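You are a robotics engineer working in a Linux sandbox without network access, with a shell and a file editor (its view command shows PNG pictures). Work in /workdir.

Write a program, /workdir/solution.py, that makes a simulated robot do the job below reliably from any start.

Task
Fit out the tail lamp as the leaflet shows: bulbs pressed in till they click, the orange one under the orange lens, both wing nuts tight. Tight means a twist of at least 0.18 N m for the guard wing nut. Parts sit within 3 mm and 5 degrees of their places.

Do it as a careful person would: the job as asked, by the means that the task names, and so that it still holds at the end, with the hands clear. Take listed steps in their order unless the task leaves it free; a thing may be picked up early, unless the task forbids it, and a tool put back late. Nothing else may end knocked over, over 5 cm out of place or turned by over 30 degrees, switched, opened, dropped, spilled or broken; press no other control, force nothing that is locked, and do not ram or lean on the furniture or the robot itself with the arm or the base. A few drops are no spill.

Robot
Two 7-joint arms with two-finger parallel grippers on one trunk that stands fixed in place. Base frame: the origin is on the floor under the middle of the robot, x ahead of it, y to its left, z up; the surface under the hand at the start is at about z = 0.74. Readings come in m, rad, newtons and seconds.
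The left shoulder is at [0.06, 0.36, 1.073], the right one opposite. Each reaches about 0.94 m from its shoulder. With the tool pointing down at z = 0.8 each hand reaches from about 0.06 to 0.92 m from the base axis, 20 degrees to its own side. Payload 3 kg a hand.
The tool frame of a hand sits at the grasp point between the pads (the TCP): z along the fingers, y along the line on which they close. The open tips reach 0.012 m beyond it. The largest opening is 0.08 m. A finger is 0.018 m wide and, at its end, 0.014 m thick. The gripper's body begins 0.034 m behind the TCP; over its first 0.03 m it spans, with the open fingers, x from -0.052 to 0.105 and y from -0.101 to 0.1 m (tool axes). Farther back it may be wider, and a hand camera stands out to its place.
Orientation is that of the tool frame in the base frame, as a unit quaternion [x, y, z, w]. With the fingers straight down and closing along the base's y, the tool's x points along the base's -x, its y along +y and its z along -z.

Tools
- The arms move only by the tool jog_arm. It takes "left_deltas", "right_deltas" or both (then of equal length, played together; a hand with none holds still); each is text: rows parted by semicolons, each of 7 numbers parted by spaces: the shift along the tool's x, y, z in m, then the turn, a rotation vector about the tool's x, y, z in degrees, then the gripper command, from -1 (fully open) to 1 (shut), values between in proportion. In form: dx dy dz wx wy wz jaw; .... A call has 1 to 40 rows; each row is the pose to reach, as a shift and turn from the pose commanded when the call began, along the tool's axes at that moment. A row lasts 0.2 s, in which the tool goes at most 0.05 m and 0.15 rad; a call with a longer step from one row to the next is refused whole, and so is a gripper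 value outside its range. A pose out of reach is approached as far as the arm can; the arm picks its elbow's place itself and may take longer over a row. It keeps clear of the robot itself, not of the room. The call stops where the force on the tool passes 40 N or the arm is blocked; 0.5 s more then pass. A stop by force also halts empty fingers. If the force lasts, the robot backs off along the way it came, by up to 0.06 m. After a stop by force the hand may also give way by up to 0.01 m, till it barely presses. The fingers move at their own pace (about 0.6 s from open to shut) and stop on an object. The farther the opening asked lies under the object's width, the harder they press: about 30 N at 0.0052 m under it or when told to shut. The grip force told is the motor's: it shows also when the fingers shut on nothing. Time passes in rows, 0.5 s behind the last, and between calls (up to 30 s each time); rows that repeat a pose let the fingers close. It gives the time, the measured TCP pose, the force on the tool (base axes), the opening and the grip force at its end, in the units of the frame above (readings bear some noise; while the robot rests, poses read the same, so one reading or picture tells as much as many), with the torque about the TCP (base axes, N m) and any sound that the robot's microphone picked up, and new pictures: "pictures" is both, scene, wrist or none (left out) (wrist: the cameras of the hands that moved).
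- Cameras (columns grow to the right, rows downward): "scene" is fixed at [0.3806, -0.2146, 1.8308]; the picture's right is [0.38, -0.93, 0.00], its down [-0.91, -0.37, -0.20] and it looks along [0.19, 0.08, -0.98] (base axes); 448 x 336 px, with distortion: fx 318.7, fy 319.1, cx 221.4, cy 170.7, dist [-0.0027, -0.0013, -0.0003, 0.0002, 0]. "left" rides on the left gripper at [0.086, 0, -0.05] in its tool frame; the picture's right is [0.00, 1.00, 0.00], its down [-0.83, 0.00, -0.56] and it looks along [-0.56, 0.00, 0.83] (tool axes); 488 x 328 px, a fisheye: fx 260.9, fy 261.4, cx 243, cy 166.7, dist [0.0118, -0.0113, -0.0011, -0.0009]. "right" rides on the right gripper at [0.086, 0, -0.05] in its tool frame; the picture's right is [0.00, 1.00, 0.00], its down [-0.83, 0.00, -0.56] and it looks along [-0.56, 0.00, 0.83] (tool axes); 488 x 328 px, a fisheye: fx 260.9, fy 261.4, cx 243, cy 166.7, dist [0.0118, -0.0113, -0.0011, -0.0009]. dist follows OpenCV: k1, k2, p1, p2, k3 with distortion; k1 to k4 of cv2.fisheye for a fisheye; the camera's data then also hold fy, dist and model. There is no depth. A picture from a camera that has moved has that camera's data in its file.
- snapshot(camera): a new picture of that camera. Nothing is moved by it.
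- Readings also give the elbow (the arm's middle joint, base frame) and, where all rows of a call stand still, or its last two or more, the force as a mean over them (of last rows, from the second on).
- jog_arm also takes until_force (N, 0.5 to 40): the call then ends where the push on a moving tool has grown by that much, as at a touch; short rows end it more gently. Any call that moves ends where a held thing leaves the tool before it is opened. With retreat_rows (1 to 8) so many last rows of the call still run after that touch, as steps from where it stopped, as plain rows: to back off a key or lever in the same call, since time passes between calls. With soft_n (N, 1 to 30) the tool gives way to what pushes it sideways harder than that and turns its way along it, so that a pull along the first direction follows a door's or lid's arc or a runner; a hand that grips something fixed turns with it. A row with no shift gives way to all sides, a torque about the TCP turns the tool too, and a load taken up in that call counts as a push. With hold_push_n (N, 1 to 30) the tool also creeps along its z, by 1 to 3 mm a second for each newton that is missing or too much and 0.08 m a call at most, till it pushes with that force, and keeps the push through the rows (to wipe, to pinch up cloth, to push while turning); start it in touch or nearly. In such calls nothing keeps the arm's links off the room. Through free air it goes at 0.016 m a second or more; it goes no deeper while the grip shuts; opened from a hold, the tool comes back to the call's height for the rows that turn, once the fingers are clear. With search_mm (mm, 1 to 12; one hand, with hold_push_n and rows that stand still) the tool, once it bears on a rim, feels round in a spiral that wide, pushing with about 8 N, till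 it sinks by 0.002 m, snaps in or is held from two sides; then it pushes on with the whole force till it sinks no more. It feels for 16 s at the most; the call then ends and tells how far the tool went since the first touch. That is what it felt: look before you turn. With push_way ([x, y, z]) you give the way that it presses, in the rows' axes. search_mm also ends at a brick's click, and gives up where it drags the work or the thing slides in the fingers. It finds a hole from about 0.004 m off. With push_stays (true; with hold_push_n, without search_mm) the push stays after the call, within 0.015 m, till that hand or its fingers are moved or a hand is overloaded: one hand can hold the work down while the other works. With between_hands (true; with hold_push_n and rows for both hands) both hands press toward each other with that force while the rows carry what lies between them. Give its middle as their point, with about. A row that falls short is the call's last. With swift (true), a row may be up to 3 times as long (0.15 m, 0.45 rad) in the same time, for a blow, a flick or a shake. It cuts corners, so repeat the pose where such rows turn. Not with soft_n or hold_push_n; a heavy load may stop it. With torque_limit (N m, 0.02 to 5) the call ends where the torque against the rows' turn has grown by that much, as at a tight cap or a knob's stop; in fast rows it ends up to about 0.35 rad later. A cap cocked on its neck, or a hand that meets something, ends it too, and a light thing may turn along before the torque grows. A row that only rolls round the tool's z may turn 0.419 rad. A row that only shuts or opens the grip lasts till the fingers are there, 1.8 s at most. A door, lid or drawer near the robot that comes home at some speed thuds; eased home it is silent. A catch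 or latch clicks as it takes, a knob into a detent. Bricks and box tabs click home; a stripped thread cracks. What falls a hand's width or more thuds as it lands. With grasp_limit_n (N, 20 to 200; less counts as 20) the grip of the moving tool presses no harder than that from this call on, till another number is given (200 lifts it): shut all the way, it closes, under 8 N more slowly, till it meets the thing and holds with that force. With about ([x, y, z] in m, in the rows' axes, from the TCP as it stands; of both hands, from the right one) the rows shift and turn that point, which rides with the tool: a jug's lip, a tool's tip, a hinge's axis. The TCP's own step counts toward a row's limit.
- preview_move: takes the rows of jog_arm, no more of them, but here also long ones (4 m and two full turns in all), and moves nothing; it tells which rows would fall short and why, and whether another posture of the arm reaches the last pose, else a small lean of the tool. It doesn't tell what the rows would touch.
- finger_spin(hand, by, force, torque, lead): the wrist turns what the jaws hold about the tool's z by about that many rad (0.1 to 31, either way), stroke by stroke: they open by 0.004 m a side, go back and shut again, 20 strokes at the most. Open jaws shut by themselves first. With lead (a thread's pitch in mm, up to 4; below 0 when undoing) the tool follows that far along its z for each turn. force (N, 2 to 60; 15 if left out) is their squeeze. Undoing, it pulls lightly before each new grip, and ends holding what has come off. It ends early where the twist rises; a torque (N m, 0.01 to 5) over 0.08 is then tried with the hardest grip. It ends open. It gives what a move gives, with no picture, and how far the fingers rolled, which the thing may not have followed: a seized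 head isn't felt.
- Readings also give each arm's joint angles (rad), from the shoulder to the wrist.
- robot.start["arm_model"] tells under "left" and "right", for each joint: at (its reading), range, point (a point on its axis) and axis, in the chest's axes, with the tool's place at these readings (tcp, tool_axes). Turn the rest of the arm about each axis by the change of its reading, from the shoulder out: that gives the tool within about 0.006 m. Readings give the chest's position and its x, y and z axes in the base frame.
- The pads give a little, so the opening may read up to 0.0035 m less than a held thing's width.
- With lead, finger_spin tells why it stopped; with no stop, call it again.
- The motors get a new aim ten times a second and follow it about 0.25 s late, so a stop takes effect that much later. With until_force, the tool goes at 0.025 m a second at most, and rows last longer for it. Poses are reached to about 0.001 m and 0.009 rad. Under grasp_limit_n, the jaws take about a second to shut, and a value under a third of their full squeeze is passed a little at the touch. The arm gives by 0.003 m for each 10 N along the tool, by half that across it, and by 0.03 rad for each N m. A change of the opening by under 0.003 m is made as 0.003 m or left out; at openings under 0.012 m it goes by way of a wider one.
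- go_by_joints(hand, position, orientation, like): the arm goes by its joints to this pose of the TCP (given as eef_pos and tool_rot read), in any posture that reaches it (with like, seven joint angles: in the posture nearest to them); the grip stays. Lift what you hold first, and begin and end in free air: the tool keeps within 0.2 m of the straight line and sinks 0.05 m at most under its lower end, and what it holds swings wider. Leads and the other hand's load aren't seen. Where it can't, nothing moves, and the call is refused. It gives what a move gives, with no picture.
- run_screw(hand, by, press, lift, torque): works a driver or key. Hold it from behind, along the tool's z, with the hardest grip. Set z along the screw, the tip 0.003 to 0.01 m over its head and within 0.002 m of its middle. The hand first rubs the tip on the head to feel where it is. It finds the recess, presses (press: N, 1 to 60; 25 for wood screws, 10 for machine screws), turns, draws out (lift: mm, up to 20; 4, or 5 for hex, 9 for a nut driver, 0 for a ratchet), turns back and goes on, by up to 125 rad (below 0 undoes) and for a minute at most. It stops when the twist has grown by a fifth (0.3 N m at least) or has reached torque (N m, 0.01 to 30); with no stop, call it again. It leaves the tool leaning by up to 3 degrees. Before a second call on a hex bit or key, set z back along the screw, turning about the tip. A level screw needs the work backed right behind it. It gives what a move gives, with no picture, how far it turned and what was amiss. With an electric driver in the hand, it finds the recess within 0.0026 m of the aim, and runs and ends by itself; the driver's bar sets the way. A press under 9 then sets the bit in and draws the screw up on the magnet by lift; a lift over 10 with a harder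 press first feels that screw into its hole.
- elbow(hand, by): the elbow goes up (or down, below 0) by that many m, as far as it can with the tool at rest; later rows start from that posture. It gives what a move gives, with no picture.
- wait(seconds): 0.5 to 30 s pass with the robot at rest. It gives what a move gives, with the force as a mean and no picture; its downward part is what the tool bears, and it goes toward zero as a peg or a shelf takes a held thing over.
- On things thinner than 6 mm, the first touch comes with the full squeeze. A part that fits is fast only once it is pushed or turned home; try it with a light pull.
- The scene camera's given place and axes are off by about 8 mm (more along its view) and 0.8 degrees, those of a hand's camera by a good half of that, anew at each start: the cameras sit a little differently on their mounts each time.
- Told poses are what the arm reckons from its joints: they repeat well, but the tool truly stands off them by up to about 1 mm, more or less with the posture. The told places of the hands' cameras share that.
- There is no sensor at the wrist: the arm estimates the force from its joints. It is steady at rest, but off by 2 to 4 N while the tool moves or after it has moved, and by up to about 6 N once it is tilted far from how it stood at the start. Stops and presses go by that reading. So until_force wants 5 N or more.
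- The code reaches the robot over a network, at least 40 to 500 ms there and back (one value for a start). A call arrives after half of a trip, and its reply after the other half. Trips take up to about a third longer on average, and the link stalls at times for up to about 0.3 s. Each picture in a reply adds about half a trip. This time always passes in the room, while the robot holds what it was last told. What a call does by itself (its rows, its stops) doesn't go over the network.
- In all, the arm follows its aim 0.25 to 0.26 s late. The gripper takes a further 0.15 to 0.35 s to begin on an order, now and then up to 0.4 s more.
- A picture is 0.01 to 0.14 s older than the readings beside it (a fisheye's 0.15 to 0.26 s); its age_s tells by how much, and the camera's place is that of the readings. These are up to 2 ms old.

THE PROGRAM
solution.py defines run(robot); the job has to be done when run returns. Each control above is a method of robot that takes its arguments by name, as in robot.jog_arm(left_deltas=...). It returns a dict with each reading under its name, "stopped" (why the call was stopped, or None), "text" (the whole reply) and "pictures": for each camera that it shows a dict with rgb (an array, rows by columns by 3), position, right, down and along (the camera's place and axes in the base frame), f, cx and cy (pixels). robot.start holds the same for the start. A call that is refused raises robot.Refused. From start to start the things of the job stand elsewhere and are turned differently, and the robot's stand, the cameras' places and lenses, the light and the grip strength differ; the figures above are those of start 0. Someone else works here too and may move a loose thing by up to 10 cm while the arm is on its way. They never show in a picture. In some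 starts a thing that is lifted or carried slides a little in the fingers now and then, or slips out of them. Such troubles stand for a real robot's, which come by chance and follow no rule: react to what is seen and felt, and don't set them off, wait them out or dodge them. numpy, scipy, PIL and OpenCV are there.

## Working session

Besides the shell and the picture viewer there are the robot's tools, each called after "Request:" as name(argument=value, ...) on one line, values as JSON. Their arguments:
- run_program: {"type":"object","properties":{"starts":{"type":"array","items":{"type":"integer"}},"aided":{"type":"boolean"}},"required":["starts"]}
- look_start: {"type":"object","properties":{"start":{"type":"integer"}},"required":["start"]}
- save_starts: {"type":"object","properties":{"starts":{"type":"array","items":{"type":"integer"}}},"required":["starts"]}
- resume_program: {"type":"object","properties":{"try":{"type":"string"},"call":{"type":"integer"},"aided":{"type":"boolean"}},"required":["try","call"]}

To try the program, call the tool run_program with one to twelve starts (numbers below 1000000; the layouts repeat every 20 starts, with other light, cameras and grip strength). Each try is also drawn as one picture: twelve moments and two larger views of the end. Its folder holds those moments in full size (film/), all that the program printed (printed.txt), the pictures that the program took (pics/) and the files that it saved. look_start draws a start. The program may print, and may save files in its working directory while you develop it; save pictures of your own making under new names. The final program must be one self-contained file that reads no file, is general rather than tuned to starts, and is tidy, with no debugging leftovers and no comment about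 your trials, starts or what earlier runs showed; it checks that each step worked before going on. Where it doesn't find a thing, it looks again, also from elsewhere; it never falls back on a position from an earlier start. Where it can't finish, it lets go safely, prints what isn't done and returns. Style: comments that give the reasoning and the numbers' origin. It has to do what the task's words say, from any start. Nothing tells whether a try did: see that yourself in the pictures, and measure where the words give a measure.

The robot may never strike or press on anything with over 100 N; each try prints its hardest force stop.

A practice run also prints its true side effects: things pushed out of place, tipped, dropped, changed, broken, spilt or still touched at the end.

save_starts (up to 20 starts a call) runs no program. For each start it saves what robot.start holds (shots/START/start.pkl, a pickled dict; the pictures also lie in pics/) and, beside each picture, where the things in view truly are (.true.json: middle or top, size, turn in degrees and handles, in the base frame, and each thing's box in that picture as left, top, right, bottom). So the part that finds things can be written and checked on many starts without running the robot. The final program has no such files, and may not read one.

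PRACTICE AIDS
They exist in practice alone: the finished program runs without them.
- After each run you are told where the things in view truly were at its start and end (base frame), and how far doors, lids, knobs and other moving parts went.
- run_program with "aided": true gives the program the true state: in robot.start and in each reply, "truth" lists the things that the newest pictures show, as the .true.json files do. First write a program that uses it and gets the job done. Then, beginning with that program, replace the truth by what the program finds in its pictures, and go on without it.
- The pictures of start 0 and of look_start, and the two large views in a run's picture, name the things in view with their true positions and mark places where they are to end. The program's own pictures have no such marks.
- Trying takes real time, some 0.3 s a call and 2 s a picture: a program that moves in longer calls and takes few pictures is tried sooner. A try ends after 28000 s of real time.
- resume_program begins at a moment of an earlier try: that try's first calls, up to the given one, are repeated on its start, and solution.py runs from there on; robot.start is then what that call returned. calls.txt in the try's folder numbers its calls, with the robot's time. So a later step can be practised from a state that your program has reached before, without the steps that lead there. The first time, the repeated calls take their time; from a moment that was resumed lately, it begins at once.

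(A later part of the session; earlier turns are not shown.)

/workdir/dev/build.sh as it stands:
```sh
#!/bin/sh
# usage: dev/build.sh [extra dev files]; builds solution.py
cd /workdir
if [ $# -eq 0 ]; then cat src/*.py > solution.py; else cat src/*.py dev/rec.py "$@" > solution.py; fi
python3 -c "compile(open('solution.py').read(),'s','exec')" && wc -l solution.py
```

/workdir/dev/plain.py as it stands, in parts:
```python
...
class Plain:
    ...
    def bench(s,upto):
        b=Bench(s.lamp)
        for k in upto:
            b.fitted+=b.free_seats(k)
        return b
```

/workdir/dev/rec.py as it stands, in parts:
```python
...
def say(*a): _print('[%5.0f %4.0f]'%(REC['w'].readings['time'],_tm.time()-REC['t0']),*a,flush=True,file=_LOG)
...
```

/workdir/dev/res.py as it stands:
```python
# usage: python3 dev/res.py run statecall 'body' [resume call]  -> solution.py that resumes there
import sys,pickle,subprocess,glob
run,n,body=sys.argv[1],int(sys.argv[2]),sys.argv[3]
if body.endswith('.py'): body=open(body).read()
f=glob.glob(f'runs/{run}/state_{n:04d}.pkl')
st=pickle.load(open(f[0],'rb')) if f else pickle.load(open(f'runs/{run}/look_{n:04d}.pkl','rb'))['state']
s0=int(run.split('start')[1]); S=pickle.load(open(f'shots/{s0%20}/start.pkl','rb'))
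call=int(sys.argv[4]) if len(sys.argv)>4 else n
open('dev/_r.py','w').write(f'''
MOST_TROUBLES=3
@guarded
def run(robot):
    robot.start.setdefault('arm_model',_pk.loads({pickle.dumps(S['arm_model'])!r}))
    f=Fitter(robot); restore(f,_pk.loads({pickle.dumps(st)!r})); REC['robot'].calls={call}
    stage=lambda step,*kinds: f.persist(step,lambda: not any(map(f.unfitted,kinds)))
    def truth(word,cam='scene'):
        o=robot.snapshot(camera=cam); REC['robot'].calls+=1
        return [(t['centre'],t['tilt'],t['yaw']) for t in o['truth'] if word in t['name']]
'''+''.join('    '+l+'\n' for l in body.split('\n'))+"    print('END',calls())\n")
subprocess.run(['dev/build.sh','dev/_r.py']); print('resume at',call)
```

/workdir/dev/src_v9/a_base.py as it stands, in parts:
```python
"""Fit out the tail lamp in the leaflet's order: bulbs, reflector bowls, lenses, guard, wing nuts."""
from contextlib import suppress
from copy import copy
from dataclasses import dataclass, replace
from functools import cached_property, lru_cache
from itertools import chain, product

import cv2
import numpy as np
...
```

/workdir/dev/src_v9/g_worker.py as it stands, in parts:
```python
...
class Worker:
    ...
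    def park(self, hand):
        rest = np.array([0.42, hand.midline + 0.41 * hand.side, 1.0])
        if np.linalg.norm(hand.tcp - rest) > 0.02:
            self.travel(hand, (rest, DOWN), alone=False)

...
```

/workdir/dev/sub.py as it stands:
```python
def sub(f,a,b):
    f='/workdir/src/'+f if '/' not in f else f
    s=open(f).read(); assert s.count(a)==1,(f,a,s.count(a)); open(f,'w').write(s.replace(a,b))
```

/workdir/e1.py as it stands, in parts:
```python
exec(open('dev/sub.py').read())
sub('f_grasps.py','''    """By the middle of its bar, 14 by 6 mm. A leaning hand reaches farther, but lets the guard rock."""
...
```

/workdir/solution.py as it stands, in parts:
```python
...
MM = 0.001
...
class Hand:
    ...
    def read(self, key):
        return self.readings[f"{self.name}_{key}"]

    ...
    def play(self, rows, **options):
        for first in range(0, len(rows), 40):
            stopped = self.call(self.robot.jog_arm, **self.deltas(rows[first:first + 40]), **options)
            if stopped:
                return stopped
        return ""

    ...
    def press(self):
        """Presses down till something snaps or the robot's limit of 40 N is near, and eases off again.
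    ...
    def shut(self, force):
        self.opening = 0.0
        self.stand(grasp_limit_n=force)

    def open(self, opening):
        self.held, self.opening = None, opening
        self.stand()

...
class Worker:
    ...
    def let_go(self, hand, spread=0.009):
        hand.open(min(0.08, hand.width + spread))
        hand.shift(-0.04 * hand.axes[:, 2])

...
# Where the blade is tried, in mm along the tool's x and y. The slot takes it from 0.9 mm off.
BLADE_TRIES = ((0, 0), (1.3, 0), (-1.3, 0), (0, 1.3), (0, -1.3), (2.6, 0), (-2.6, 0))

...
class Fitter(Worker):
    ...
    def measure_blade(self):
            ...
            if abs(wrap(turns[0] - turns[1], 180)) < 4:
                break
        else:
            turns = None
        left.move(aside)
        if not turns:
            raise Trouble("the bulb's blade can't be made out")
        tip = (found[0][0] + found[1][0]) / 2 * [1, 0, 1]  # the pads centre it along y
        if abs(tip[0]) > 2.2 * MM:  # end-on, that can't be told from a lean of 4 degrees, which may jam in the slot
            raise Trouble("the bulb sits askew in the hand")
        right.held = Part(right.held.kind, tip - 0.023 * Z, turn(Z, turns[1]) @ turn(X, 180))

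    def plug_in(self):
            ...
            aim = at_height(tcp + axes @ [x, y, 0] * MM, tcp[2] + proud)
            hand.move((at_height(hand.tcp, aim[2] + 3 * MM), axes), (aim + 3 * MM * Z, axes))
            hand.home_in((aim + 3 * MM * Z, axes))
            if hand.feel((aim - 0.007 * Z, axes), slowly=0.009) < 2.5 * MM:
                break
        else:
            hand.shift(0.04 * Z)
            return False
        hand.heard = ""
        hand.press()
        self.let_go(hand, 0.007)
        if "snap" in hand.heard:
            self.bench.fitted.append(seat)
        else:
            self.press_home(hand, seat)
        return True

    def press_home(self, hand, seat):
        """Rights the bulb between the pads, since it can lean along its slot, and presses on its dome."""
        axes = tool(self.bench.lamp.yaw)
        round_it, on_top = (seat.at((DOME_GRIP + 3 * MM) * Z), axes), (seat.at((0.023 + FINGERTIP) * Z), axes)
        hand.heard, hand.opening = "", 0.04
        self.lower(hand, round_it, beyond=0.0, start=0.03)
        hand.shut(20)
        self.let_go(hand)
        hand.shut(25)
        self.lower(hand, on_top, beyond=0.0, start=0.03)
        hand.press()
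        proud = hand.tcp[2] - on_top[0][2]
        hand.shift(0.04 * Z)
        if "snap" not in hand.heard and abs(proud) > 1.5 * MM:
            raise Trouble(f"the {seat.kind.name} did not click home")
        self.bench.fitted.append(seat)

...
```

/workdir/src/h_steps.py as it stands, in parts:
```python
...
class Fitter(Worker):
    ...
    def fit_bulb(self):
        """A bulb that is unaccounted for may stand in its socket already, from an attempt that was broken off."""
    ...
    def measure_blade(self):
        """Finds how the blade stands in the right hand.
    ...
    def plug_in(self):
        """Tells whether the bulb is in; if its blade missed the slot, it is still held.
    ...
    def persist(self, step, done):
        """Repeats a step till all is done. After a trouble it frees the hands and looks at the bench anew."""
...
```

Request:
resume_program(try="040_start50", call=193, aided=true)

```text
start 50: the program ran to its end; ended at 344 s after 33 calls; force stops 0; side effects: none; picture: runs/042_start50/film.png
truly, at the start (base frame, m): lamp guard middle [0.82, -0.03, 0.771], turned -90.0 degrees; reflector bowl middle [0.493, -0.286, 0.751], turned 47.0 degrees; orange lens middle [0.715, -0.08, 0.767], turned -90.0 degrees; reflector bowl middle [0.595, -0.404, 0.763], turned 22.0 degrees; red lens middle [0.705, 0.134, 0.767], turned -6.0 degrees; reflector bowl middle [0.829, -0.275, 0.763], turned -19.0 degrees; red lens middle [0.711, -0.168, 0.767], turned 12.0 degrees; reflector bowl middle [0.748, -0.378, 0.763], turned -20.0 degrees; white lens middle [0.725, 0.034, 0.767], turned 163.0 degrees; orange bulb middle [0.653, 0.194, 0.762], turned -76.0 degrees; clear bulb middle [0.635, 0.318, 0.762], turned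 161.0 degrees; clear bulb middle [0.535, 0.312, 0.757], turned 152.0 degrees; clear bulb middle [0.529, 0.226, 0.75], turned -76.0 degrees; guard wing nut middle [0.785, 0.208, 0.759], turned -50.0 degrees; guard wing nut middle [0.678, 0.348, 0.759], turned -116.0 degrees; tail lamp housing middle [0.599, -0.024, 0.782], turned -90.0 degrees
truly, at the end (base frame, m): lamp guard middle [0.82, -0.03, 0.771], turned -90.0 degrees; reflector bowl middle [0.493, -0.286, 0.751], turned 47.0 degrees; orange lens middle [0.715, -0.08, 0.767], turned -90.0 degrees; reflector bowl middle [0.595, -0.404, 0.763], turned 22.0 degrees; red lens middle [0.705, 0.134, 0.767], turned -6.0 degrees; reflector bowl middle [0.829, -0.275, 0.763], turned -19.0 degrees; red lens middle [0.711, -0.168, 0.767], turned 12.0 degrees; reflector bowl middle [0.748, -0.378, 0.763], turned -20.0 degrees; white lens middle [0.725, 0.034, 0.767], turned 163.0 degrees; orange bulb middle [0.654, 0.194, 0.762], turned -76.0 degrees; clear bulb middle [0.603, 0.012, 0.787], turned 89.0 degrees; clear bulb middle [0.603, -0.072, 0.787], turned 90.0 degrees; clear bulb middle [0.529, 0.226, 0.75], turned -76.0 degrees; guard wing nut middle [0.785, 0.208, 0.759], turned -50.0 degrees; guard wing nut middle [0.678, 0.348, 0.759], turned -116.0 degrees
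END 226
```

```bash
cd /workdir; cut -c1-330 runs/042_start50/log.txt; cat /tmp/sv.txt | cut -c1-300
```

```text
[  306    0] RECOVER call 193
[  308    2] [([0.654, 0.194, 0.762], 90, -76.0), ([0.603, 0.012, 0.787], 0, 89.0), ([0.603, -0.072, 0.787], 0, 90.0), ([0.529, 0.226, 0.75], 90, -76.0)]
[  308    2] [([0.82, -0.03, 0.771], 0, -90.0), ([0.599, -0.024, 0.782], 0, -90.0)]
[  308    2] == fit_bulb  call 197
[  314    7]     on seat ([-0.5, 0.7, 1.2], 'yaw', 153, 'clear bulb at [ 0.603  -0.0713  0.7882] tilt 3 m0.75 | err [-0.   0.7  1.2] true tilt 0 yaw 90.0')
[  321   11]     lowered right over 0.2 xy err [-0.6  0.3] at [ 0.6035 -0.0719  0.8065]
[  323   15]     shut right 0.0189 18.5 z 0.8067 F [-0.4, 1.5, 0.2]
[  328   20]     shut right 0.0 18.3 z 0.8461 F [0.8, 1.0, 0.0]
[  332   22]     lowered right over 0.3 xy err [0.  0.3] at [ 0.6035 -0.0719  0.822 ]
[  340   62]     pressed [ 0.6039 -0.0715  0.8216] F [0.8, 1.4, 3.4]
[  344   67] [([0.654, 0.194, 0.762], 90, -76.0), ([0.603, 0.012, 0.787], 0, 89.0), ([0.603, -0.072, 0.787], 0, 90.0), ([0.529, 0.226, 0.75], 90, -76.0)]
[  344   67] [([0.82, -0.03, 0.771], 0, -90.0)]
[  344   67] END 226
134 surveys; missing old 134 new 130
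('033_start38', 5) OLD [] 1 {'clear bulb': 1} NEW [('clear bulb', [0.542, 0.013, 0.79], 54, np.float64(0.68), ['clear bulb'])] 1 {}
('033_start38', 6) OLD [] 2 {'clear bulb': 1} NEW [('clear bulb', [0.543, 0.013, 0.79], 55, np.float64(0.67), ['clear bulb'])] 2 {}
('040_start47', 1) OLD [] 3 {'bowl': 1} NEW [('bowl', [0.505, -0.363, 0.751], 0, np.float64(0.87), '?')] 3 {}
('040_start51', 0) OLD [] 0 {'bowl': 1} NEW [('bowl', [0.504, -0.402, 0.751], 0, np.float64(0.74), '?')] 0 {}
```

```bash
cd /workdir; cat > dev/b_askew.py <<'E'
n0=len(f.bench.fitted); first=[1]
def inhand():
    h=f.right; return [(np.round((np.array(c)-h.tcp)@h.axes*1e3,1).tolist(),t,y) for c,t,y in truth('bulb','left') if np.linalg.norm(c-h.tcp)<0.04]
say('in hand',inhand())
def step():
    if first: first.pop(); f.measure_blade(); f.plug_in()
    else: f.fit_bulb()
f.persist(step,lambda: len(f.bench.fitted)>n0); f.park(f.right); say(truth('bulb'))
E
python3 dev/res.py 040_start50 144 dev/b_askew.py
```

```text
1921 solution.py
resume at 144
```

Request:
resume_program(try="040_start50", call=144, aided=true)

```text
start 50: the program ran to its end; ended at 400 s after 99 calls; force stops 0; side effects: none; picture: runs/043_start50/film.png
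truly, at the start (base frame, m): lamp guard middle [0.82, -0.03, 0.771], turned -90.0 degrees; reflector bowl middle [0.493, -0.286, 0.751], turned 47.0 degrees; orange lens middle [0.715, -0.08, 0.767], turned -90.0 degrees; reflector bowl middle [0.595, -0.404, 0.763], turned 22.0 degrees; red lens middle [0.705, 0.134, 0.767], turned -6.0 degrees; reflector bowl middle [0.829, -0.275, 0.763], turned -19.0 degrees; red lens middle [0.711, -0.168, 0.767], turned 12.0 degrees; reflector bowl middle [0.748, -0.378, 0.763], turned -20.0 degrees; white lens middle [0.725, 0.034, 0.767], turned 163.0 degrees; orange bulb middle [0.653, 0.194, 0.762], turned -76.0 degrees; clear bulb middle [0.635, 0.318, 0.762], turned 161.0 degrees; clear bulb middle [0.535, 0.312, 0.757], turned 152.0 degrees; clear bulb middle [0.529, 0.226, 0.75], turned -76.0 degrees; guard wing nut middle [0.785, 0.208, 0.759], turned -50.0 degrees; guard wing nut middle [0.678, 0.348, 0.759], turned -116.0 degrees; tail lamp housing middle [0.599, -0.024, 0.782], turned -90.0 degrees
truly, at the end (base frame, m): lamp guard middle [0.82, -0.03, 0.771], turned -90.0 degrees; reflector bowl middle [0.493, -0.286, 0.751], turned 47.0 degrees; orange lens middle [0.715, -0.08, 0.767], turned -90.0 degrees; reflector bowl middle [0.595, -0.404, 0.763], turned 22.0 degrees; red lens middle [0.705, 0.134, 0.767], turned -6.0 degrees; reflector bowl middle [0.829, -0.275, 0.763], turned -19.0 degrees; red lens middle [0.711, -0.168, 0.767], turned 12.0 degrees; reflector bowl middle [0.748, -0.378, 0.763], turned -20.0 degrees; white lens middle [0.725, 0.034, 0.767], turned 163.0 degrees; orange bulb middle [0.654, 0.194, 0.762], turned -76.0 degrees; clear bulb middle [0.603, 0.012, 0.787], turned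 89.0 degrees; clear bulb middle [0.603, -0.072, 0.787], turned -90.0 degrees; clear bulb middle [0.529, 0.226, 0.75], turned -76.0 degrees; guard wing nut middle [0.785, 0.208, 0.759], turned -50.0 degrees; guard wing nut middle [0.678, 0.348, 0.759], turned -116.0 degrees
Trouble: the bulb sits askew in the hand.
END 242
```

```bash
cd /workdir; cut -c1-230 runs/043_start50/log.txt
```

```text
[  241    1] in hand [([2.9, 0.1, 15.8], 33, 104.0)]
[  243    4]     blade 168 [ 6.  -0.2] 0.94/0.039
[  247    9]     blade 168 [4.4 1.4] 0.43/0.017
[  249   11] Trouble: the bulb sits askew in the hand.
[  249   11] RECOVER call 152
[  252   14]   lay_down right clear bulb lean 45 call 155
[  265   28]     lowered right over -0.5 xy err [-0.  -0.4] at [ 0.4677 -0.0197  0.7726]
[  286   46] survey missing [] call 178
[  286   46] == fit_bulb  call 178
[  298   54]   inspect right ['clear bulb at [ 0.4742 -0.0391  0.75  ] tilt 90 m0.86 | err [ 0.2  0.9 -0. ] true tilt 90 yaw 29.0']
[  298   55]   pick right clear bulb call 183 tcp [ 0.4713 -0.0373  0.7578] lean 12 open 28 w 19 cost 6.5 feel 0
[  311   64]     shut right 0.0187 24.8 z 0.7582 F [0.0, 0.7, 0.0]
[  312   65]   lay_down right clear bulb lean False call 193
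[  319   72]     lowered right over 0.1 xy err [0.3 0.1] at [ 0.4759 -0.0271  0.7582]
[  329   79]   inspect left ['clear bulb at [ 0.4746 -0.0302  0.75  ] tilt 90 m0.91 | err [ 1.6 -0.2 -0. ] true tilt 90 yaw -72.0']
[  329   79]   pick left clear bulb call 202 tcp [ 0.4689 -0.032   0.754 ] lean 0 open 28 w 19 cost 0.0 feel 0
[  340   87]     shut left 0.0191 25.4 z 0.7541 F [0.0, 1.6, 0.2]
[  342   89]   hand_over call 208
[  343   90]    REFUSED go_by_joints it found no way there; nothing moved after call 209 (array([ 44.,  27.,  -0., 123.,   0.,  30.,  61.]), array([  35.,   22.,    0.,  129.,   91.,   36., -136.]))
[  360  108]     shut right 0.0187 31.9 z 0.8625 F [-0.6, -1.1, 1.4]
[  366  115]     blade 11 [ 0.4 -1.6] 0.61/0.033
[  370  120]     blade 12 [-1.   2.2] 0.69/0.035
[  384  137]     lowered right over 2.2 xy err [ 0.9 -0.1] at [ 0.599  -0.0722  0.8131]
[  388  143]     peck short 0.1 [-0.  -0.1] F [0.6, 1.6, 0.0]
[  393  172]    heard snap call 237
[  395  175]     pressed [ 0.6033 -0.0722  0.8051] F [-0.7, 1.6, 0.3]
[  400  181] [([0.654, 0.194, 0.762], 90, -76.0), ([0.603, 0.012, 0.787], 0, 89.0), ([0.603, -0.072, 0.787], 0, -90.0), ([0.529, 0.226, 0.75], 90, -76.0)]
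[  400  181] END 242
```

```bash
cd /workdir; cat >> dev/b_askew.py <<'E'
say(truth('housing'))
E
python3 dev/res.py 040_start50 144 dev/b_askew.py; sed -i 's/abs(tip\[0\]) > 2.2 \* MM/abs(tip[0]) > 9 * MM/' solution.py; python3 - <<'E'
s=open('/workdir/solution.py').read()
s=s.replace("        hand.shut(20)\n        self.let_go(hand)\n","        _t=lambda: say('TRUE',[(t['name'][:5],t['centre'],t['tilt']) for t in hand.robot.snapshot(camera='right')['truth'] if ('bulb' in t['name'] and t['centre'][2]>0.78) or 'housing' in t['name']])\n        _t(); hand.shut(20); _t()\n        self.let_go(hand); _t()\n")
open('/workdir/solution.py','w').write(s)
E
```

```text
1922 solution.py
resume at 144
```

Request:
resume_program(try="040_start50", call=144, aided=true)

```text
start 50: the program ran to its end; ended at 312 s after 56 calls; force stops 0; side effects: none; picture: runs/044_start50/film.png
truly, at the start (base frame, m): lamp guard middle [0.82, -0.03, 0.771], turned -90.0 degrees; reflector bowl middle [0.493, -0.286, 0.751], turned 47.0 degrees; orange lens middle [0.715, -0.08, 0.767], turned -90.0 degrees; reflector bowl middle [0.595, -0.404, 0.763], turned 22.0 degrees; red lens middle [0.705, 0.134, 0.767], turned -6.0 degrees; reflector bowl middle [0.829, -0.275, 0.763], turned -19.0 degrees; red lens middle [0.711, -0.168, 0.767], turned 12.0 degrees; reflector bowl middle [0.748, -0.378, 0.763], turned -20.0 degrees; white lens middle [0.725, 0.034, 0.767], turned 163.0 degrees; orange bulb middle [0.653, 0.194, 0.762], turned -76.0 degrees; clear bulb middle [0.635, 0.318, 0.762], turned 161.0 degrees; clear bulb middle [0.535, 0.312, 0.757], turned 152.0 degrees; clear bulb middle [0.529, 0.226, 0.75], turned -76.0 degrees; guard wing nut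 middle [0.785, 0.208, 0.759], turned -50.0 degrees; guard wing nut middle [0.678, 0.348, 0.759], turned -116.0 degrees; tail lamp housing middle [0.599, -0.024, 0.782], turned -90.0 degrees
truly, at the end (base frame, m): lamp guard middle [0.82, -0.03, 0.771], turned -90.0 degrees; reflector bowl middle [0.493, -0.286, 0.751], turned 47.0 degrees; orange lens middle [0.715, -0.08, 0.767], turned -90.0 degrees; reflector bowl middle [0.595, -0.404, 0.763], turned 22.0 degrees; red lens middle [0.705, 0.134, 0.767], turned -6.0 degrees; reflector bowl middle [0.829, -0.275, 0.763], turned -19.0 degrees; red lens middle [0.711, -0.168, 0.767], turned 12.0 degrees; reflector bowl middle [0.748, -0.378, 0.763], turned -20.0 degrees; white lens middle [0.725, 0.034, 0.767], turned 163.0 degrees; orange bulb middle [0.654, 0.194, 0.762], turned -76.0 degrees; clear bulb middle [0.603, 0.012, 0.787], turned 89.0 degrees; clear bulb middle [0.603, -0.072, 0.787], turned 90.0 degrees; clear bulb middle [0.529, 0.226, 0.75], turned -76.0 degrees; guard wing nut middle [0.785, 0.208, 0.759], turned -50.0 degrees; guard wing nut middle [0.678, 0.348, 0.759], turned -116.0 degrees
END 200
```

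```bash
cd /workdir; cut -c1-230 runs/044_start50/log.txt
```

```text
[  241    1] in hand [([2.9, 0.1, 16.1], 33, 104.0)]
[  243    3]     blade 168 [ 6.  -0.6] 0.79/0.036
[  247    8]     blade 168 [4.4 1.6] 0.39/0.015
[  261   26]     lowered right over 0.5 xy err [-0.3 -0. ] at [ 0.6001 -0.0669  0.8131]
[  268   38]     peck short 1.9 [0.2 1.9] F [0.9, 3.8, 1.5]
[  276   80]     pressed [ 0.6049 -0.0658  0.8061] F [2.9, 4.8, 0.1]
[  288   93]     lowered right over -0.2 xy err [ 0.  -0.3] at [ 0.6035 -0.0719  0.8065]
[  288   93] TRUE [('clear', [0.603, 0.012, 0.787], 0), ('clear', [0.603, -0.072, 0.788], 0), ('tail ', [0.599, -0.024, 0.782], 0)]
[  290   97]     shut right 0.0189 18.4 z 0.8064 F [-0.5, 0.7, 0.1]
[  290   98] TRUE [('clear', [0.603, 0.012, 0.787], 0), ('clear', [0.603, -0.072, 0.788], 0), ('tail ', [0.599, -0.024, 0.782], 0)]
[  293  102] TRUE [('clear', [0.603, 0.012, 0.787], 0), ('clear', [0.603, -0.072, 0.788], 0), ('tail ', [0.599, -0.024, 0.782], 0)]
[  295  103]     shut right 0.0 18.2 z 0.8463 F [-0.1, 0.8, -1.0]
[  303  109]     lowered right over 0.8 xy err [ 1.  -0.2] at [ 0.6035 -0.0719  0.822 ]
[  306  132]    heard snap call 195
[  308  137]     pressed [ 0.6041 -0.0723  0.8216] F [-0.2, 0.7, 3.2]
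[  311  142] [([0.654, 0.194, 0.762], 90, -76.0), ([0.603, 0.012, 0.787], 0, 89.0), ([0.603, -0.072, 0.787], 0, 90.0), ([0.529, 0.226, 0.75], 90, -76.0)]
[  311  143] []
[  311  143] END 200
```

```bash
cd /workdir; python3 - <<'E'
s=open('/workdir/solution.py').read()
a="        hand.heard = \"\"\n        hand.press()\n        self.let_go(hand, 0.007)"
assert a in s
s=s.replace(a,"        hand.heard = \"\"\n        hand.play([(hand.tcp-2*MM*Z,hand.axes)]); hand.play([(hand.tcp-2*MM*Z,hand.axes)]); say('F',hand.read('contact_force'))\n        self.let_go(hand, 0.007)")
s=s.replace("BLADE_TRIES = ((0, 0),","BLADE_TRIES = ((-1.3, 0),(0,0),")
open('/workdir/solution.py','w').write(s)
E
```

```text
(no output)
```

Request:
resume_program(try="040_start50", call=144, aided=true)

```text
start 50: the program ran to its end; ended at 305 s after 48 calls; force stops 0; side effects: none; picture: runs/045_start50/film.png
truly, at the start (base frame, m): lamp guard middle [0.82, -0.03, 0.771], turned -90.0 degrees; reflector bowl middle [0.493, -0.286, 0.751], turned 47.0 degrees; orange lens middle [0.715, -0.08, 0.767], turned -90.0 degrees; reflector bowl middle [0.595, -0.404, 0.763], turned 22.0 degrees; red lens middle [0.705, 0.134, 0.767], turned -6.0 degrees; reflector bowl middle [0.829, -0.275, 0.763], turned -19.0 degrees; red lens middle [0.711, -0.168, 0.767], turned 12.0 degrees; reflector bowl middle [0.748, -0.378, 0.763], turned -20.0 degrees; white lens middle [0.725, 0.034, 0.767], turned 163.0 degrees; orange bulb middle [0.653, 0.194, 0.762], turned -76.0 degrees; clear bulb middle [0.635, 0.318, 0.762], turned 161.0 degrees; clear bulb middle [0.535, 0.312, 0.757], turned 152.0 degrees; clear bulb middle [0.529, 0.226, 0.75], turned -76.0 degrees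; guard wing nut middle [0.785, 0.208, 0.759], turned -50.0 degrees; guard wing nut middle [0.678, 0.348, 0.759], turned -116.0 degrees; tail lamp housing middle [0.599, -0.024, 0.782], turned -90.0 degrees
truly, at the end (base frame, m): lamp guard middle [0.82, -0.03, 0.771], turned -90.0 degrees; reflector bowl middle [0.493, -0.286, 0.751], turned 47.0 degrees; orange lens middle [0.715, -0.08, 0.767], turned -90.0 degrees; reflector bowl middle [0.595, -0.404, 0.763], turned 22.0 degrees; red lens middle [0.705, 0.134, 0.767], turned -6.0 degrees; reflector bowl middle [0.829, -0.275, 0.763], turned -19.0 degrees; red lens middle [0.711, -0.168, 0.767], turned 12.0 degrees; reflector bowl middle [0.748, -0.378, 0.763], turned -20.0 degrees; white lens middle [0.725, 0.034, 0.767], turned 163.0 degrees; orange bulb middle [0.654, 0.194, 0.762], turned -76.0 degrees; clear bulb middle [0.603, 0.012, 0.787], turned 89.0 degrees; clear bulb middle [0.603, -0.072, 0.787], turned 89.0 degrees; clear bulb middle [0.529, 0.226, 0.75], turned -76.0 degrees; guard wing nut middle [0.785, 0.208, 0.759], turned -50.0 degrees; guard wing nut middle [0.678, 0.348, 0.759], turned -116.0 degrees
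END 192
```

```bash
cd /workdir; cut -c1-200 runs/045_start50/log.txt
```

```text
[  241    1] in hand [([2.9, 0.1, 16.1], 33, 104.0)]
[  243    4]     blade 168 [ 6.  -0.6] 0.79/0.036
[  247    9]     blade 168 [4.4 1.6] 0.39/0.015
[  261   28]     lowered right over 0.5 xy err [ 0.3 -0. ] at [ 0.6001 -0.0669  0.8131]
[  269   39]     peck short 1.3 [0.1 0.3] F [1.1, 2.5, 2.4]
[  271   49] F [-2.5, 1.2, 8.7]
[  282   68]     lowered right over 0.3 xy err [ 0.8 -0.5] at [ 0.6035 -0.0719  0.8065]
[  282   69] TRUE [('clear', [0.603, 0.012, 0.787], 0), ('clear', [0.604, -0.068, 0.791], 11), ('tail ', [0.599, -0.024, 0.782], 0)]
[  284   75]     shut right 0.0191 19.0 z 0.8065 F [0.6, 0.5, -0.4]
[  284   76] TRUE [('clear', [0.603, 0.012, 0.787], 0), ('clear', [0.603, -0.072, 0.788], 2), ('tail ', [0.599, -0.024, 0.782], 0)]
[  287   81] TRUE [('clear', [0.603, 0.012, 0.787], 0), ('clear', [0.603, -0.072, 0.788], 0), ('tail ', [0.599, -0.024, 0.782], 0)]
[  289   82]     shut right 0.0 18.0 z 0.8461 F [-0.9, 1.3, -1.5]
[  296   89]     lowered right over 1.0 xy err [ 0.8 -0.3] at [ 0.6035 -0.0719  0.822 ]
[  300  112]    heard snap call 187
[  301  118]     pressed [ 0.6041 -0.0721  0.8217] F [0.7, 1.7, 3.9]
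[  305  124] [([0.654, 0.194, 0.762], 90, -76.0), ([0.603, 0.012, 0.787], 0, 89.0), ([0.603, -0.072, 0.787], 0, 89.0), ([0.529, 0.226, 0.75], 90, -76.0)]
[  305  125] []
[  305  125] END 192
```

```bash
cd /workdir; cat > /tmp/e.py <<'E'
exec(open('dev/sub.py').read())
sub('src/a_base.py','''"""Fit out the tail lamp in the leaflet's order: bulbs, reflector bowls, lenses, guard, wing nuts."""
''','''"""Fit out the tail lamp in the leaflet's order: bulbs, reflector bowls, lenses, guard, wing nuts.

The hand cameras are calibrated on the lamp's four sockets. Parts are found by fitting their
outlines to pictures, and are seen again from close by before they are taken. Each step is checked
by touch, sound or sight; one that fails raises Trouble, upon which the hands are freed, the bench
is looked over anew and the step is tried again.
"""
''')
E
python3 /tmp/e.py; dev/build.sh; awk 'length>120' solution.py | wc -l; python3 -m pyflakes solution.py 2>&1 | head; grep -n -i "start [0-9]\|trial\|earlier run\|debug" solution.py; cp -r src dev/src_v10
```

```text
1811 solution.py
0
python3.13: No module named pyflakes
```

Request:
run_program(starts=[53,54,55,56,57,58])

```text
start 53: the program ran to its end; ended at 905 s after 525 calls; force stops 0; side effects: lamp guard is still touched; picture: runs/046_start53/film.png
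truly, at the start (base frame, m): lamp guard middle [0.87, 0.02, 0.771], turned -90.0 degrees; reflector bowl middle [0.7, -0.234, 0.763], turned -134.0 degrees; orange lens middle [0.765, -0.03, 0.767], turned -90.0 degrees; reflector bowl middle [0.598, -0.342, 0.763], turned 111.0 degrees; red lens middle [0.765, 0.17, 0.767], turned -90.0 degrees; reflector bowl middle [0.829, -0.263, 0.763], turned -171.0 degrees; red lens middle [0.765, -0.13, 0.767], turned -90.0 degrees; reflector bowl middle [0.768, -0.359, 0.763], turned 75.0 degrees; white lens middle [0.765, 0.07, 0.767], turned -90.0 degrees; orange bulb middle [0.566, 0.127, 0.75], turned -103.0 degrees; clear bulb middle [0.499, 0.232, 0.75], turned 35.0 degrees; clear bulb middle [0.56, 0.385, 0.75], turned -66.0 degrees; clear bulb middle [0.685, 0.407, 0.762], turned -151.0 degrees; guard wing nut middle [0.846, 0.371, 0.759], turned -47.0 degrees; guard wing nut middle [0.882, 0.314, 0.759], turned -146.0 degrees; tail lamp housing middle [0.649, 0.025, 0.782], turned -90.0 degrees
truly, at the end (base frame, m): lamp guard middle [0.872, 0.021, 1.071], turned -90.0 degrees; orange lens middle [0.653, 0.147, 0.801], turned -114.0 degrees; red lens middle [0.653, 0.062, 0.801], turned -86.0 degrees; red lens middle [0.653, -0.022, 0.801], turned -84.0 degrees; white lens middle [0.653, -0.106, 0.801], turned -101.0 degrees; guard wing nut middle [0.846, 0.371, 0.759], turned -47.0 degrees; guard wing nut middle [0.882, 0.314, 0.759], turned -146.0 degrees; tail lamp leaflet middle [1.031, 0.038, 0.873], turned -91.0 degrees; tail lamp job board middle [0.755, 0.02, 0.751], turned -90.0 degrees; tail lamp housing middle [0.649, 0.026, 0.782], turned -90.0 degrees
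Trouble: the guard is no longer where it was seen.
Trouble: there is no free spot for the guard.
Trouble: there is no free spot for the guard.
Trouble: there is no free spot for the guard.
Trouble: there is no free spot for the guard.
Trouble: there is no free spot for the guard.
Trouble: there is no free spot for the guard.
Trouble: there is no free spot for the guard.
Stopped, since there is no free spot for the guard. Not fitted: 1 x guard, 2 x wing nut.

start 54: the program ran to its end; ended at 1404 s after 885 calls; force stops 2, the hardest at 40 N; side effects: none; picture: runs/046_start54/film.png
truly, at the start (base frame, m): lamp guard middle [0.77, -0.03, 0.771], turned -90.0 degrees; reflector bowl middle [0.478, -0.284, 0.758], turned -14.0 degrees; orange lens middle [0.665, -0.08, 0.767], turned -90.0 degrees; reflector bowl middle [0.468, -0.398, 0.757], turned 2.0 degrees; red lens middle [0.665, 0.12, 0.767], turned -90.0 degrees; reflector bowl middle [0.619, -0.403, 0.763], turned -103.0 degrees; red lens middle [0.665, -0.18, 0.767], turned -90.0 degrees; reflector bowl middle [0.751, -0.28, 0.763], turned -29.0 degrees; white lens middle [0.665, 0.02, 0.767], turned -90.0 degrees; orange bulb middle [0.468, -0.02, 0.75], turned -56.0 degrees; clear bulb middle [0.471, 0.362, 0.75], turned -166.0 degrees; clear bulb middle [0.56, 0.288, 0.762], turned -171.0 degrees; clear bulb middle [0.529, 0.339, 0.762], turned 179.0 degrees; guard wing nut middle [0.622, 0.337, 0.759], turned 127.0 degrees; guard wing nut middle [0.641, 0.272, 0.759], turned 19.0 degrees; tail lamp housing middle [0.549, -0.024, 0.782], turned -90.0 degrees
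truly, at the end (base frame, m): lamp guard middle [0.553, -0.03, 0.814], turned -90.0 degrees; orange lens middle [0.554, 0.095, 0.801], turned -91.0 degrees; red lens middle [0.554, -0.072, 0.801], turned -90.0 degrees; red lens middle [0.554, 0.012, 0.801], turned -83.0 degrees; white lens middle [0.553, -0.156, 0.801], turned -98.0 degrees; guard wing nut middle [0.553, -0.206, 0.807], turned 88.0 degrees; guard wing nut middle [0.553, 0.146, 0.807], turned -120.0 degrees
Trouble: the bowl is no longer where it was seen.
The lamp is fitted out.

start 55: the program ran to its end; ended at 1634 s after 900 calls; force stops 1, the hardest at 40 N; side effects: none; picture: runs/046_start55/film.png
truly, at the start (base frame, m): lamp guard middle [0.77, -0.03, 0.771], turned -90.0 degrees; reflector bowl middle [0.453, -0.33, 0.751], turned -56.0 degrees; orange lens middle [0.665, -0.08, 0.767], turned -90.0 degrees; reflector bowl middle [0.555, -0.406, 0.763], turned 16.0 degrees; red lens middle [0.675, 0.149, 0.767], turned 5.0 degrees; reflector bowl middle [0.777, -0.283, 0.763], turned 128.0 degrees; red lens middle [0.665, -0.18, 0.767], turned -90.0 degrees; reflector bowl middle [0.656, -0.37, 0.763], turned 0.0 degrees; white lens middle [0.665, 0.02, 0.767], turned -90.0 degrees; orange bulb middle [0.462, 0.219, 0.75], turned 66.0 degrees; clear bulb middle [0.485, 0.262, 0.757], turned -162.0 degrees; clear bulb middle [0.563, 0.202, 0.762], turned -34.0 degrees; clear bulb middle [0.587, 0.244, 0.762], turned -48.0 degrees; guard wing nut middle [0.709, 0.354, 0.759], turned 138.0 degrees; guard wing nut middle [0.702, 0.302, 0.759], turned 55.0 degrees; tail lamp housing middle [0.549, -0.024, 0.782], turned -90.0 degrees
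truly, at the end (base frame, m): lamp guard middle [0.553, -0.03, 0.814], turned -90.0 degrees; orange lens middle [0.554, 0.095, 0.801], turned -113.0 degrees; red lens middle [0.554, 0.012, 0.801], turned -3.0 degrees; red lens middle [0.553, -0.072, 0.801], turned -78.0 degrees; white lens middle [0.554, -0.156, 0.801], turned -90.0 degrees; guard wing nut middle [0.553, -0.206, 0.807], turned 88.0 degrees; guard wing nut middle [0.553, 0.146, 0.807], turned -122.0 degrees
Trouble: no wing nut lies as it is needed.
The lamp is fitted out.

start 56: the program ran to its end; ended at 1697 s after 1024 calls; force stops 0; side effects: none; picture: runs/046_start56/film.png
truly, at the start (base frame, m): lamp guard middle [0.77, -0.03, 0.771], turned -90.0 degrees; reflector bowl middle [0.519, -0.28, 0.763], turned -165.0 degrees; orange lens middle [0.665, -0.08, 0.767], turned -90.0 degrees; reflector bowl middle [0.478, -0.421, 0.758], turned 165.0 degrees; red lens middle [0.665, 0.12, 0.767], turned -90.0 degrees; reflector bowl middle [0.635, -0.28, 0.763], turned -90.0 degrees; red lens middle [0.665, -0.18, 0.767], turned -90.0 degrees; reflector bowl middle [0.67, -0.37, 0.763], turned -157.0 degrees; white lens middle [0.665, 0.02, 0.767], turned -90.0 degrees; orange bulb middle [0.458, 0.165, 0.75], turned 53.0 degrees; clear bulb middle [0.535, 0.328, 0.762], turned -94.0 degrees; clear bulb middle [0.575, 0.234, 0.762], turned -26.0 degrees; clear bulb middle [0.479, 0.241, 0.75], turned 120.0 degrees; guard wing nut middle [0.618, 0.379, 0.749], turned -72.0 degrees; guard wing nut middle [0.785, 0.256, 0.759], turned 49.0 degrees; tail lamp housing middle [0.549, -0.025, 0.782], turned -90.0 degrees
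truly, at the end (base frame, m): lamp guard middle [0.553, -0.031, 0.814], turned -90.0 degrees; orange lens middle [0.553, 0.095, 0.801], turned -110.0 degrees; red lens middle [0.553, -0.073, 0.801], turned -98.0 degrees; red lens middle [0.553, 0.012, 0.801], turned -88.0 degrees; white lens middle [0.553, -0.157, 0.801], turned -95.0 degrees; guard wing nut middle [0.553, -0.206, 0.807], turned 91.0 degrees; guard wing nut middle [0.553, 0.146, 0.807], turned -120.0 degrees
Trouble: the red lens is not seen in its seat.
Trouble: no wing nut lies as it is needed.
Trouble: no wing nut lies as it is needed.
The lamp is fitted out.

start 57: the program ran to its end; ended at 2077 s after 1131 calls; force stops 0; side effects: none; picture: runs/046_start57/film.png
truly, at the start (base frame, m): lamp guard middle [0.87, -0.03, 0.771], turned -90.0 degrees; reflector bowl middle [0.561, -0.296, 0.751], turned 161.0 degrees; orange lens middle [0.765, -0.08, 0.767], turned -90.0 degrees; reflector bowl middle [0.699, -0.435, 0.762], turned -9.0 degrees; red lens middle [0.765, 0.12, 0.767], turned -90.0 degrees; reflector bowl middle [0.848, -0.333, 0.763], turned -71.0 degrees; red lens middle [0.765, -0.18, 0.767], turned -90.0 degrees; reflector bowl middle [0.734, -0.335, 0.763], turned -44.0 degrees; white lens middle [0.765, 0.02, 0.767], turned -90.0 degrees; orange bulb middle [0.63, 0.308, 0.762], turned -92.0 degrees; clear bulb middle [0.667, 0.272, 0.762], turned -45.0 degrees; clear bulb middle [0.536, 0.233, 0.75], turned -16.0 degrees; clear bulb middle [0.667, 0.315, 0.762], turned 163.0 degrees; guard wing nut middle [0.753, 0.273, 0.759], turned 16.0 degrees; guard wing nut middle [0.718, 0.37, 0.758], turned 158.0 degrees; tail lamp housing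 middle [0.649, -0.025, 0.782], turned -90.0 degrees
truly, at the end (base frame, m): lamp guard middle [0.652, -0.03, 0.814], turned -90.0 degrees; orange lens middle [0.653, 0.096, 0.801], turned -126.0 degrees; red lens middle [0.653, -0.072, 0.801], turned -97.0 degrees; red lens middle [0.652, 0.012, 0.801], turned -84.0 degrees; white lens middle [0.652, -0.156, 0.801], turned -100.0 degrees; guard wing nut middle [0.652, -0.206, 0.807], turned 91.0 degrees; guard wing nut middle [0.653, 0.146, 0.807], turned 44.0 degrees
Trouble: the red lens slipped out of the left hand.
Trouble: the red lens stays 4 mm over its seat.
Trouble: no wing nut lies as it is needed.
Trouble: the wing nut slipped out of the left hand.
Trouble: the grip on the wing nut reads 12.5 mm.
The lamp is fitted out.

start 58: the program ran to its end; ended at 1372 s after 876 calls; force stops 0; side effects: none; picture: runs/046_start58/film.png
truly, at the start (base frame, m): lamp guard middle [0.77, -0.03, 0.771], turned -90.0 degrees; reflector bowl middle [0.545, -0.28, 0.763], turned -90.0 degrees; orange lens middle [0.665, -0.08, 0.767], turned -90.0 degrees; reflector bowl middle [0.542, -0.408, 0.763], turned 79.0 degrees; red lens middle [0.665, 0.12, 0.767], turned -90.0 degrees; reflector bowl middle [0.661, -0.293, 0.763], turned 171.0 degrees; red lens middle [0.665, -0.18, 0.767], turned -90.0 degrees; reflector bowl middle [0.715, -0.413, 0.763], turned 24.0 degrees; white lens middle [0.665, 0.02, 0.767], turned -90.0 degrees; orange bulb middle [0.46, -0.014, 0.75], turned -173.0 degrees; clear bulb middle [0.499, 0.282, 0.762], turned 119.0 degrees; clear bulb middle [0.527, 0.249, 0.762], turned 113.0 degrees; clear bulb middle [0.568, 0.332, 0.762], turned -172.0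 degrees; guard wing nut middle [0.729, 0.261, 0.759], turned 51.0 degrees; guard wing nut middle [0.775, 0.207, 0.759], turned -56.0 degrees; tail lamp housing middle [0.549, -0.025, 0.782], turned -90.0 degrees
truly, at the end (base frame, m): lamp guard middle [0.553, -0.031, 0.814], turned -90.0 degrees; orange lens middle [0.553, 0.096, 0.801], turned -87.0 degrees; red lens middle [0.553, -0.073, 0.801], turned -91.0 degrees; red lens middle [0.553, 0.012, 0.801], turned -81.0 degrees; white lens middle [0.552, -0.156, 0.801], turned -94.0 degrees; guard wing nut middle [0.552, -0.206, 0.807], turned 89.0 degrees; guard wing nut middle [0.553, 0.146, 0.807], turned 61.0 degrees
Trouble: the grip on the clear bulb reads 0.0 mm.
Trouble: no wing nut lies as it is needed.
Trouble: no wing nut lies as it is needed.
The lamp is fitted out.
```

```bash
cd /workdir; cat dev/plain.py dev/mkstate.py; tail -32 runs/046_start53/calls.txt | cut -c1-220; ls runs/046_start53/pics | tail -8
```

```text
# rebuilds views from the pictures of a run made without the recorder
import json,os
from PIL import Image
exec(open('/workdir/dev/ld.py').read())
def pic(run,name):
    d=json.load(open(f'/workdir/runs/{run}/pics/{name}.json')); d={k:np.array(v) if isinstance(v,list) else v for k,v in d.items()}
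    d['rgb']=np.array(Image.open(f'/workdir/runs/{run}/pics/{name}.png').convert('RGB')); return d
def names(run): return sorted((f[:-4] for f in os.listdir(f'/workdir/runs/{run}/pics') if f.endswith('.png') and not f.startswith('000')),key=lambda n:int(n.split('_')[0]))
def pose_of(p):
    cam=np.column_stack([p['right'],p['down'],p['along']]); local=np.column_stack([Y,np.cross(CAMERA_ALONG,Y),CAMERA_ALONG])
    axes=Rotation.from_matrix(cam@local.T).as_matrix(); return p['position']-axes@CAMERA_AT,axes
class Plain:
    def __init__(s,run):
        s.run=run; s.names=names(run); s.cal={}; lamps=[]
        for hand in ('right','left'):
            vs=[View(pic(run,n),np.zeros(6),np.ones(3),np.zeros(3)) for n in [n for n in s.names if hand in n][:5]]
            if hand=='right': rough=find_socket_row(vs[0])
            m,lamp=calibrate(vs,rough); lamps.append(lamp); s.cal[hand]=[m,housing_colour(vs,lamp),np.zeros(3)]
        s.cal['left'][2]=lamps[1].middle-lamps[0].middle; s.lamp=lamps[0]
    def view(s,name,width=0.08):
        p=pic(s.run,name); c=s.cal[name.split('_')[1]]; tcp,axes=pose_of(p); v=View(p,*c); v.tcp=tcp-c[2]; v.tool=axes
        return v.without([b.placed(v.tcp,axes).grown(2*MM) for b in finger_blocks(width)+BODY_BLOCKS[:1]])
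    def bench(s,upto):
        b=Bench(s.lamp)
        for k in upto:
            b.fitted+=b.free_seats(k)
        return b
exec(open('dev/plain.py').read())
run,call,upto=sys.argv[1],int(sys.argv[2]),int(sys.argv[3]); P=Plain(run)
b=P.bench([*BULBS,BOWL,*LENSES,GUARD][:upto])
st=dict(hands={n:dict(opening=0.08,mount=P.cal[n][0],dark_grey=P.cal[n][1],bias=P.cal[n][2],held=None) for n in ('left','right')},lamp=(P.lamp.middle,P.lamp.yaw),loose=[],fitted=[(KINDS.index(p.kind),p.centre,p.axes) for p in b.fitted],rounds=0)
pickle.dump(st,open(f'runs/{run}/state_{call:04d}.pkl','wb'))
494 851.5 s go_by_joints
495 851.8 s snapshot
496 854.4 s go_by_joints
497 854.7 s snapshot
498 858.8 s go_by_joints
499 860.5 s jog_arm
500 863.9 s go_by_joints
501 864.2 s snapshot
502 867.0 s go_by_joints
503 867.2 s snapshot
504 868.7 s go_by_joints
505 869.0 s snapshot
506 874.2 s go_by_joints
507 877.8 s go_by_joints
508 878.0 s snapshot
509 880.0 s go_by_joints
510 880.3 s snapshot
511 883.3 s jog_arm
512 885.2 s go_by_joints
513 885.5 s snapshot
514 889.2 s jog_arm
515 890.6 s jog_arm
516 891.9 s jog_arm
517 893.4 s jog_arm
518 894.9 s jog_arm
519 896.3 s jog_arm
520 897.8 s jog_arm
521 899.2 s jog_arm
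522 900.6 s jog_arm
523 902.1 s jog_arm
524 903.6 s jog_arm
525 905.0 s jog_arm
556_right.json
556_right.png
560_left.json
560_left.png
562_left.json
562_left.png
565_left.json
565_left.png
```

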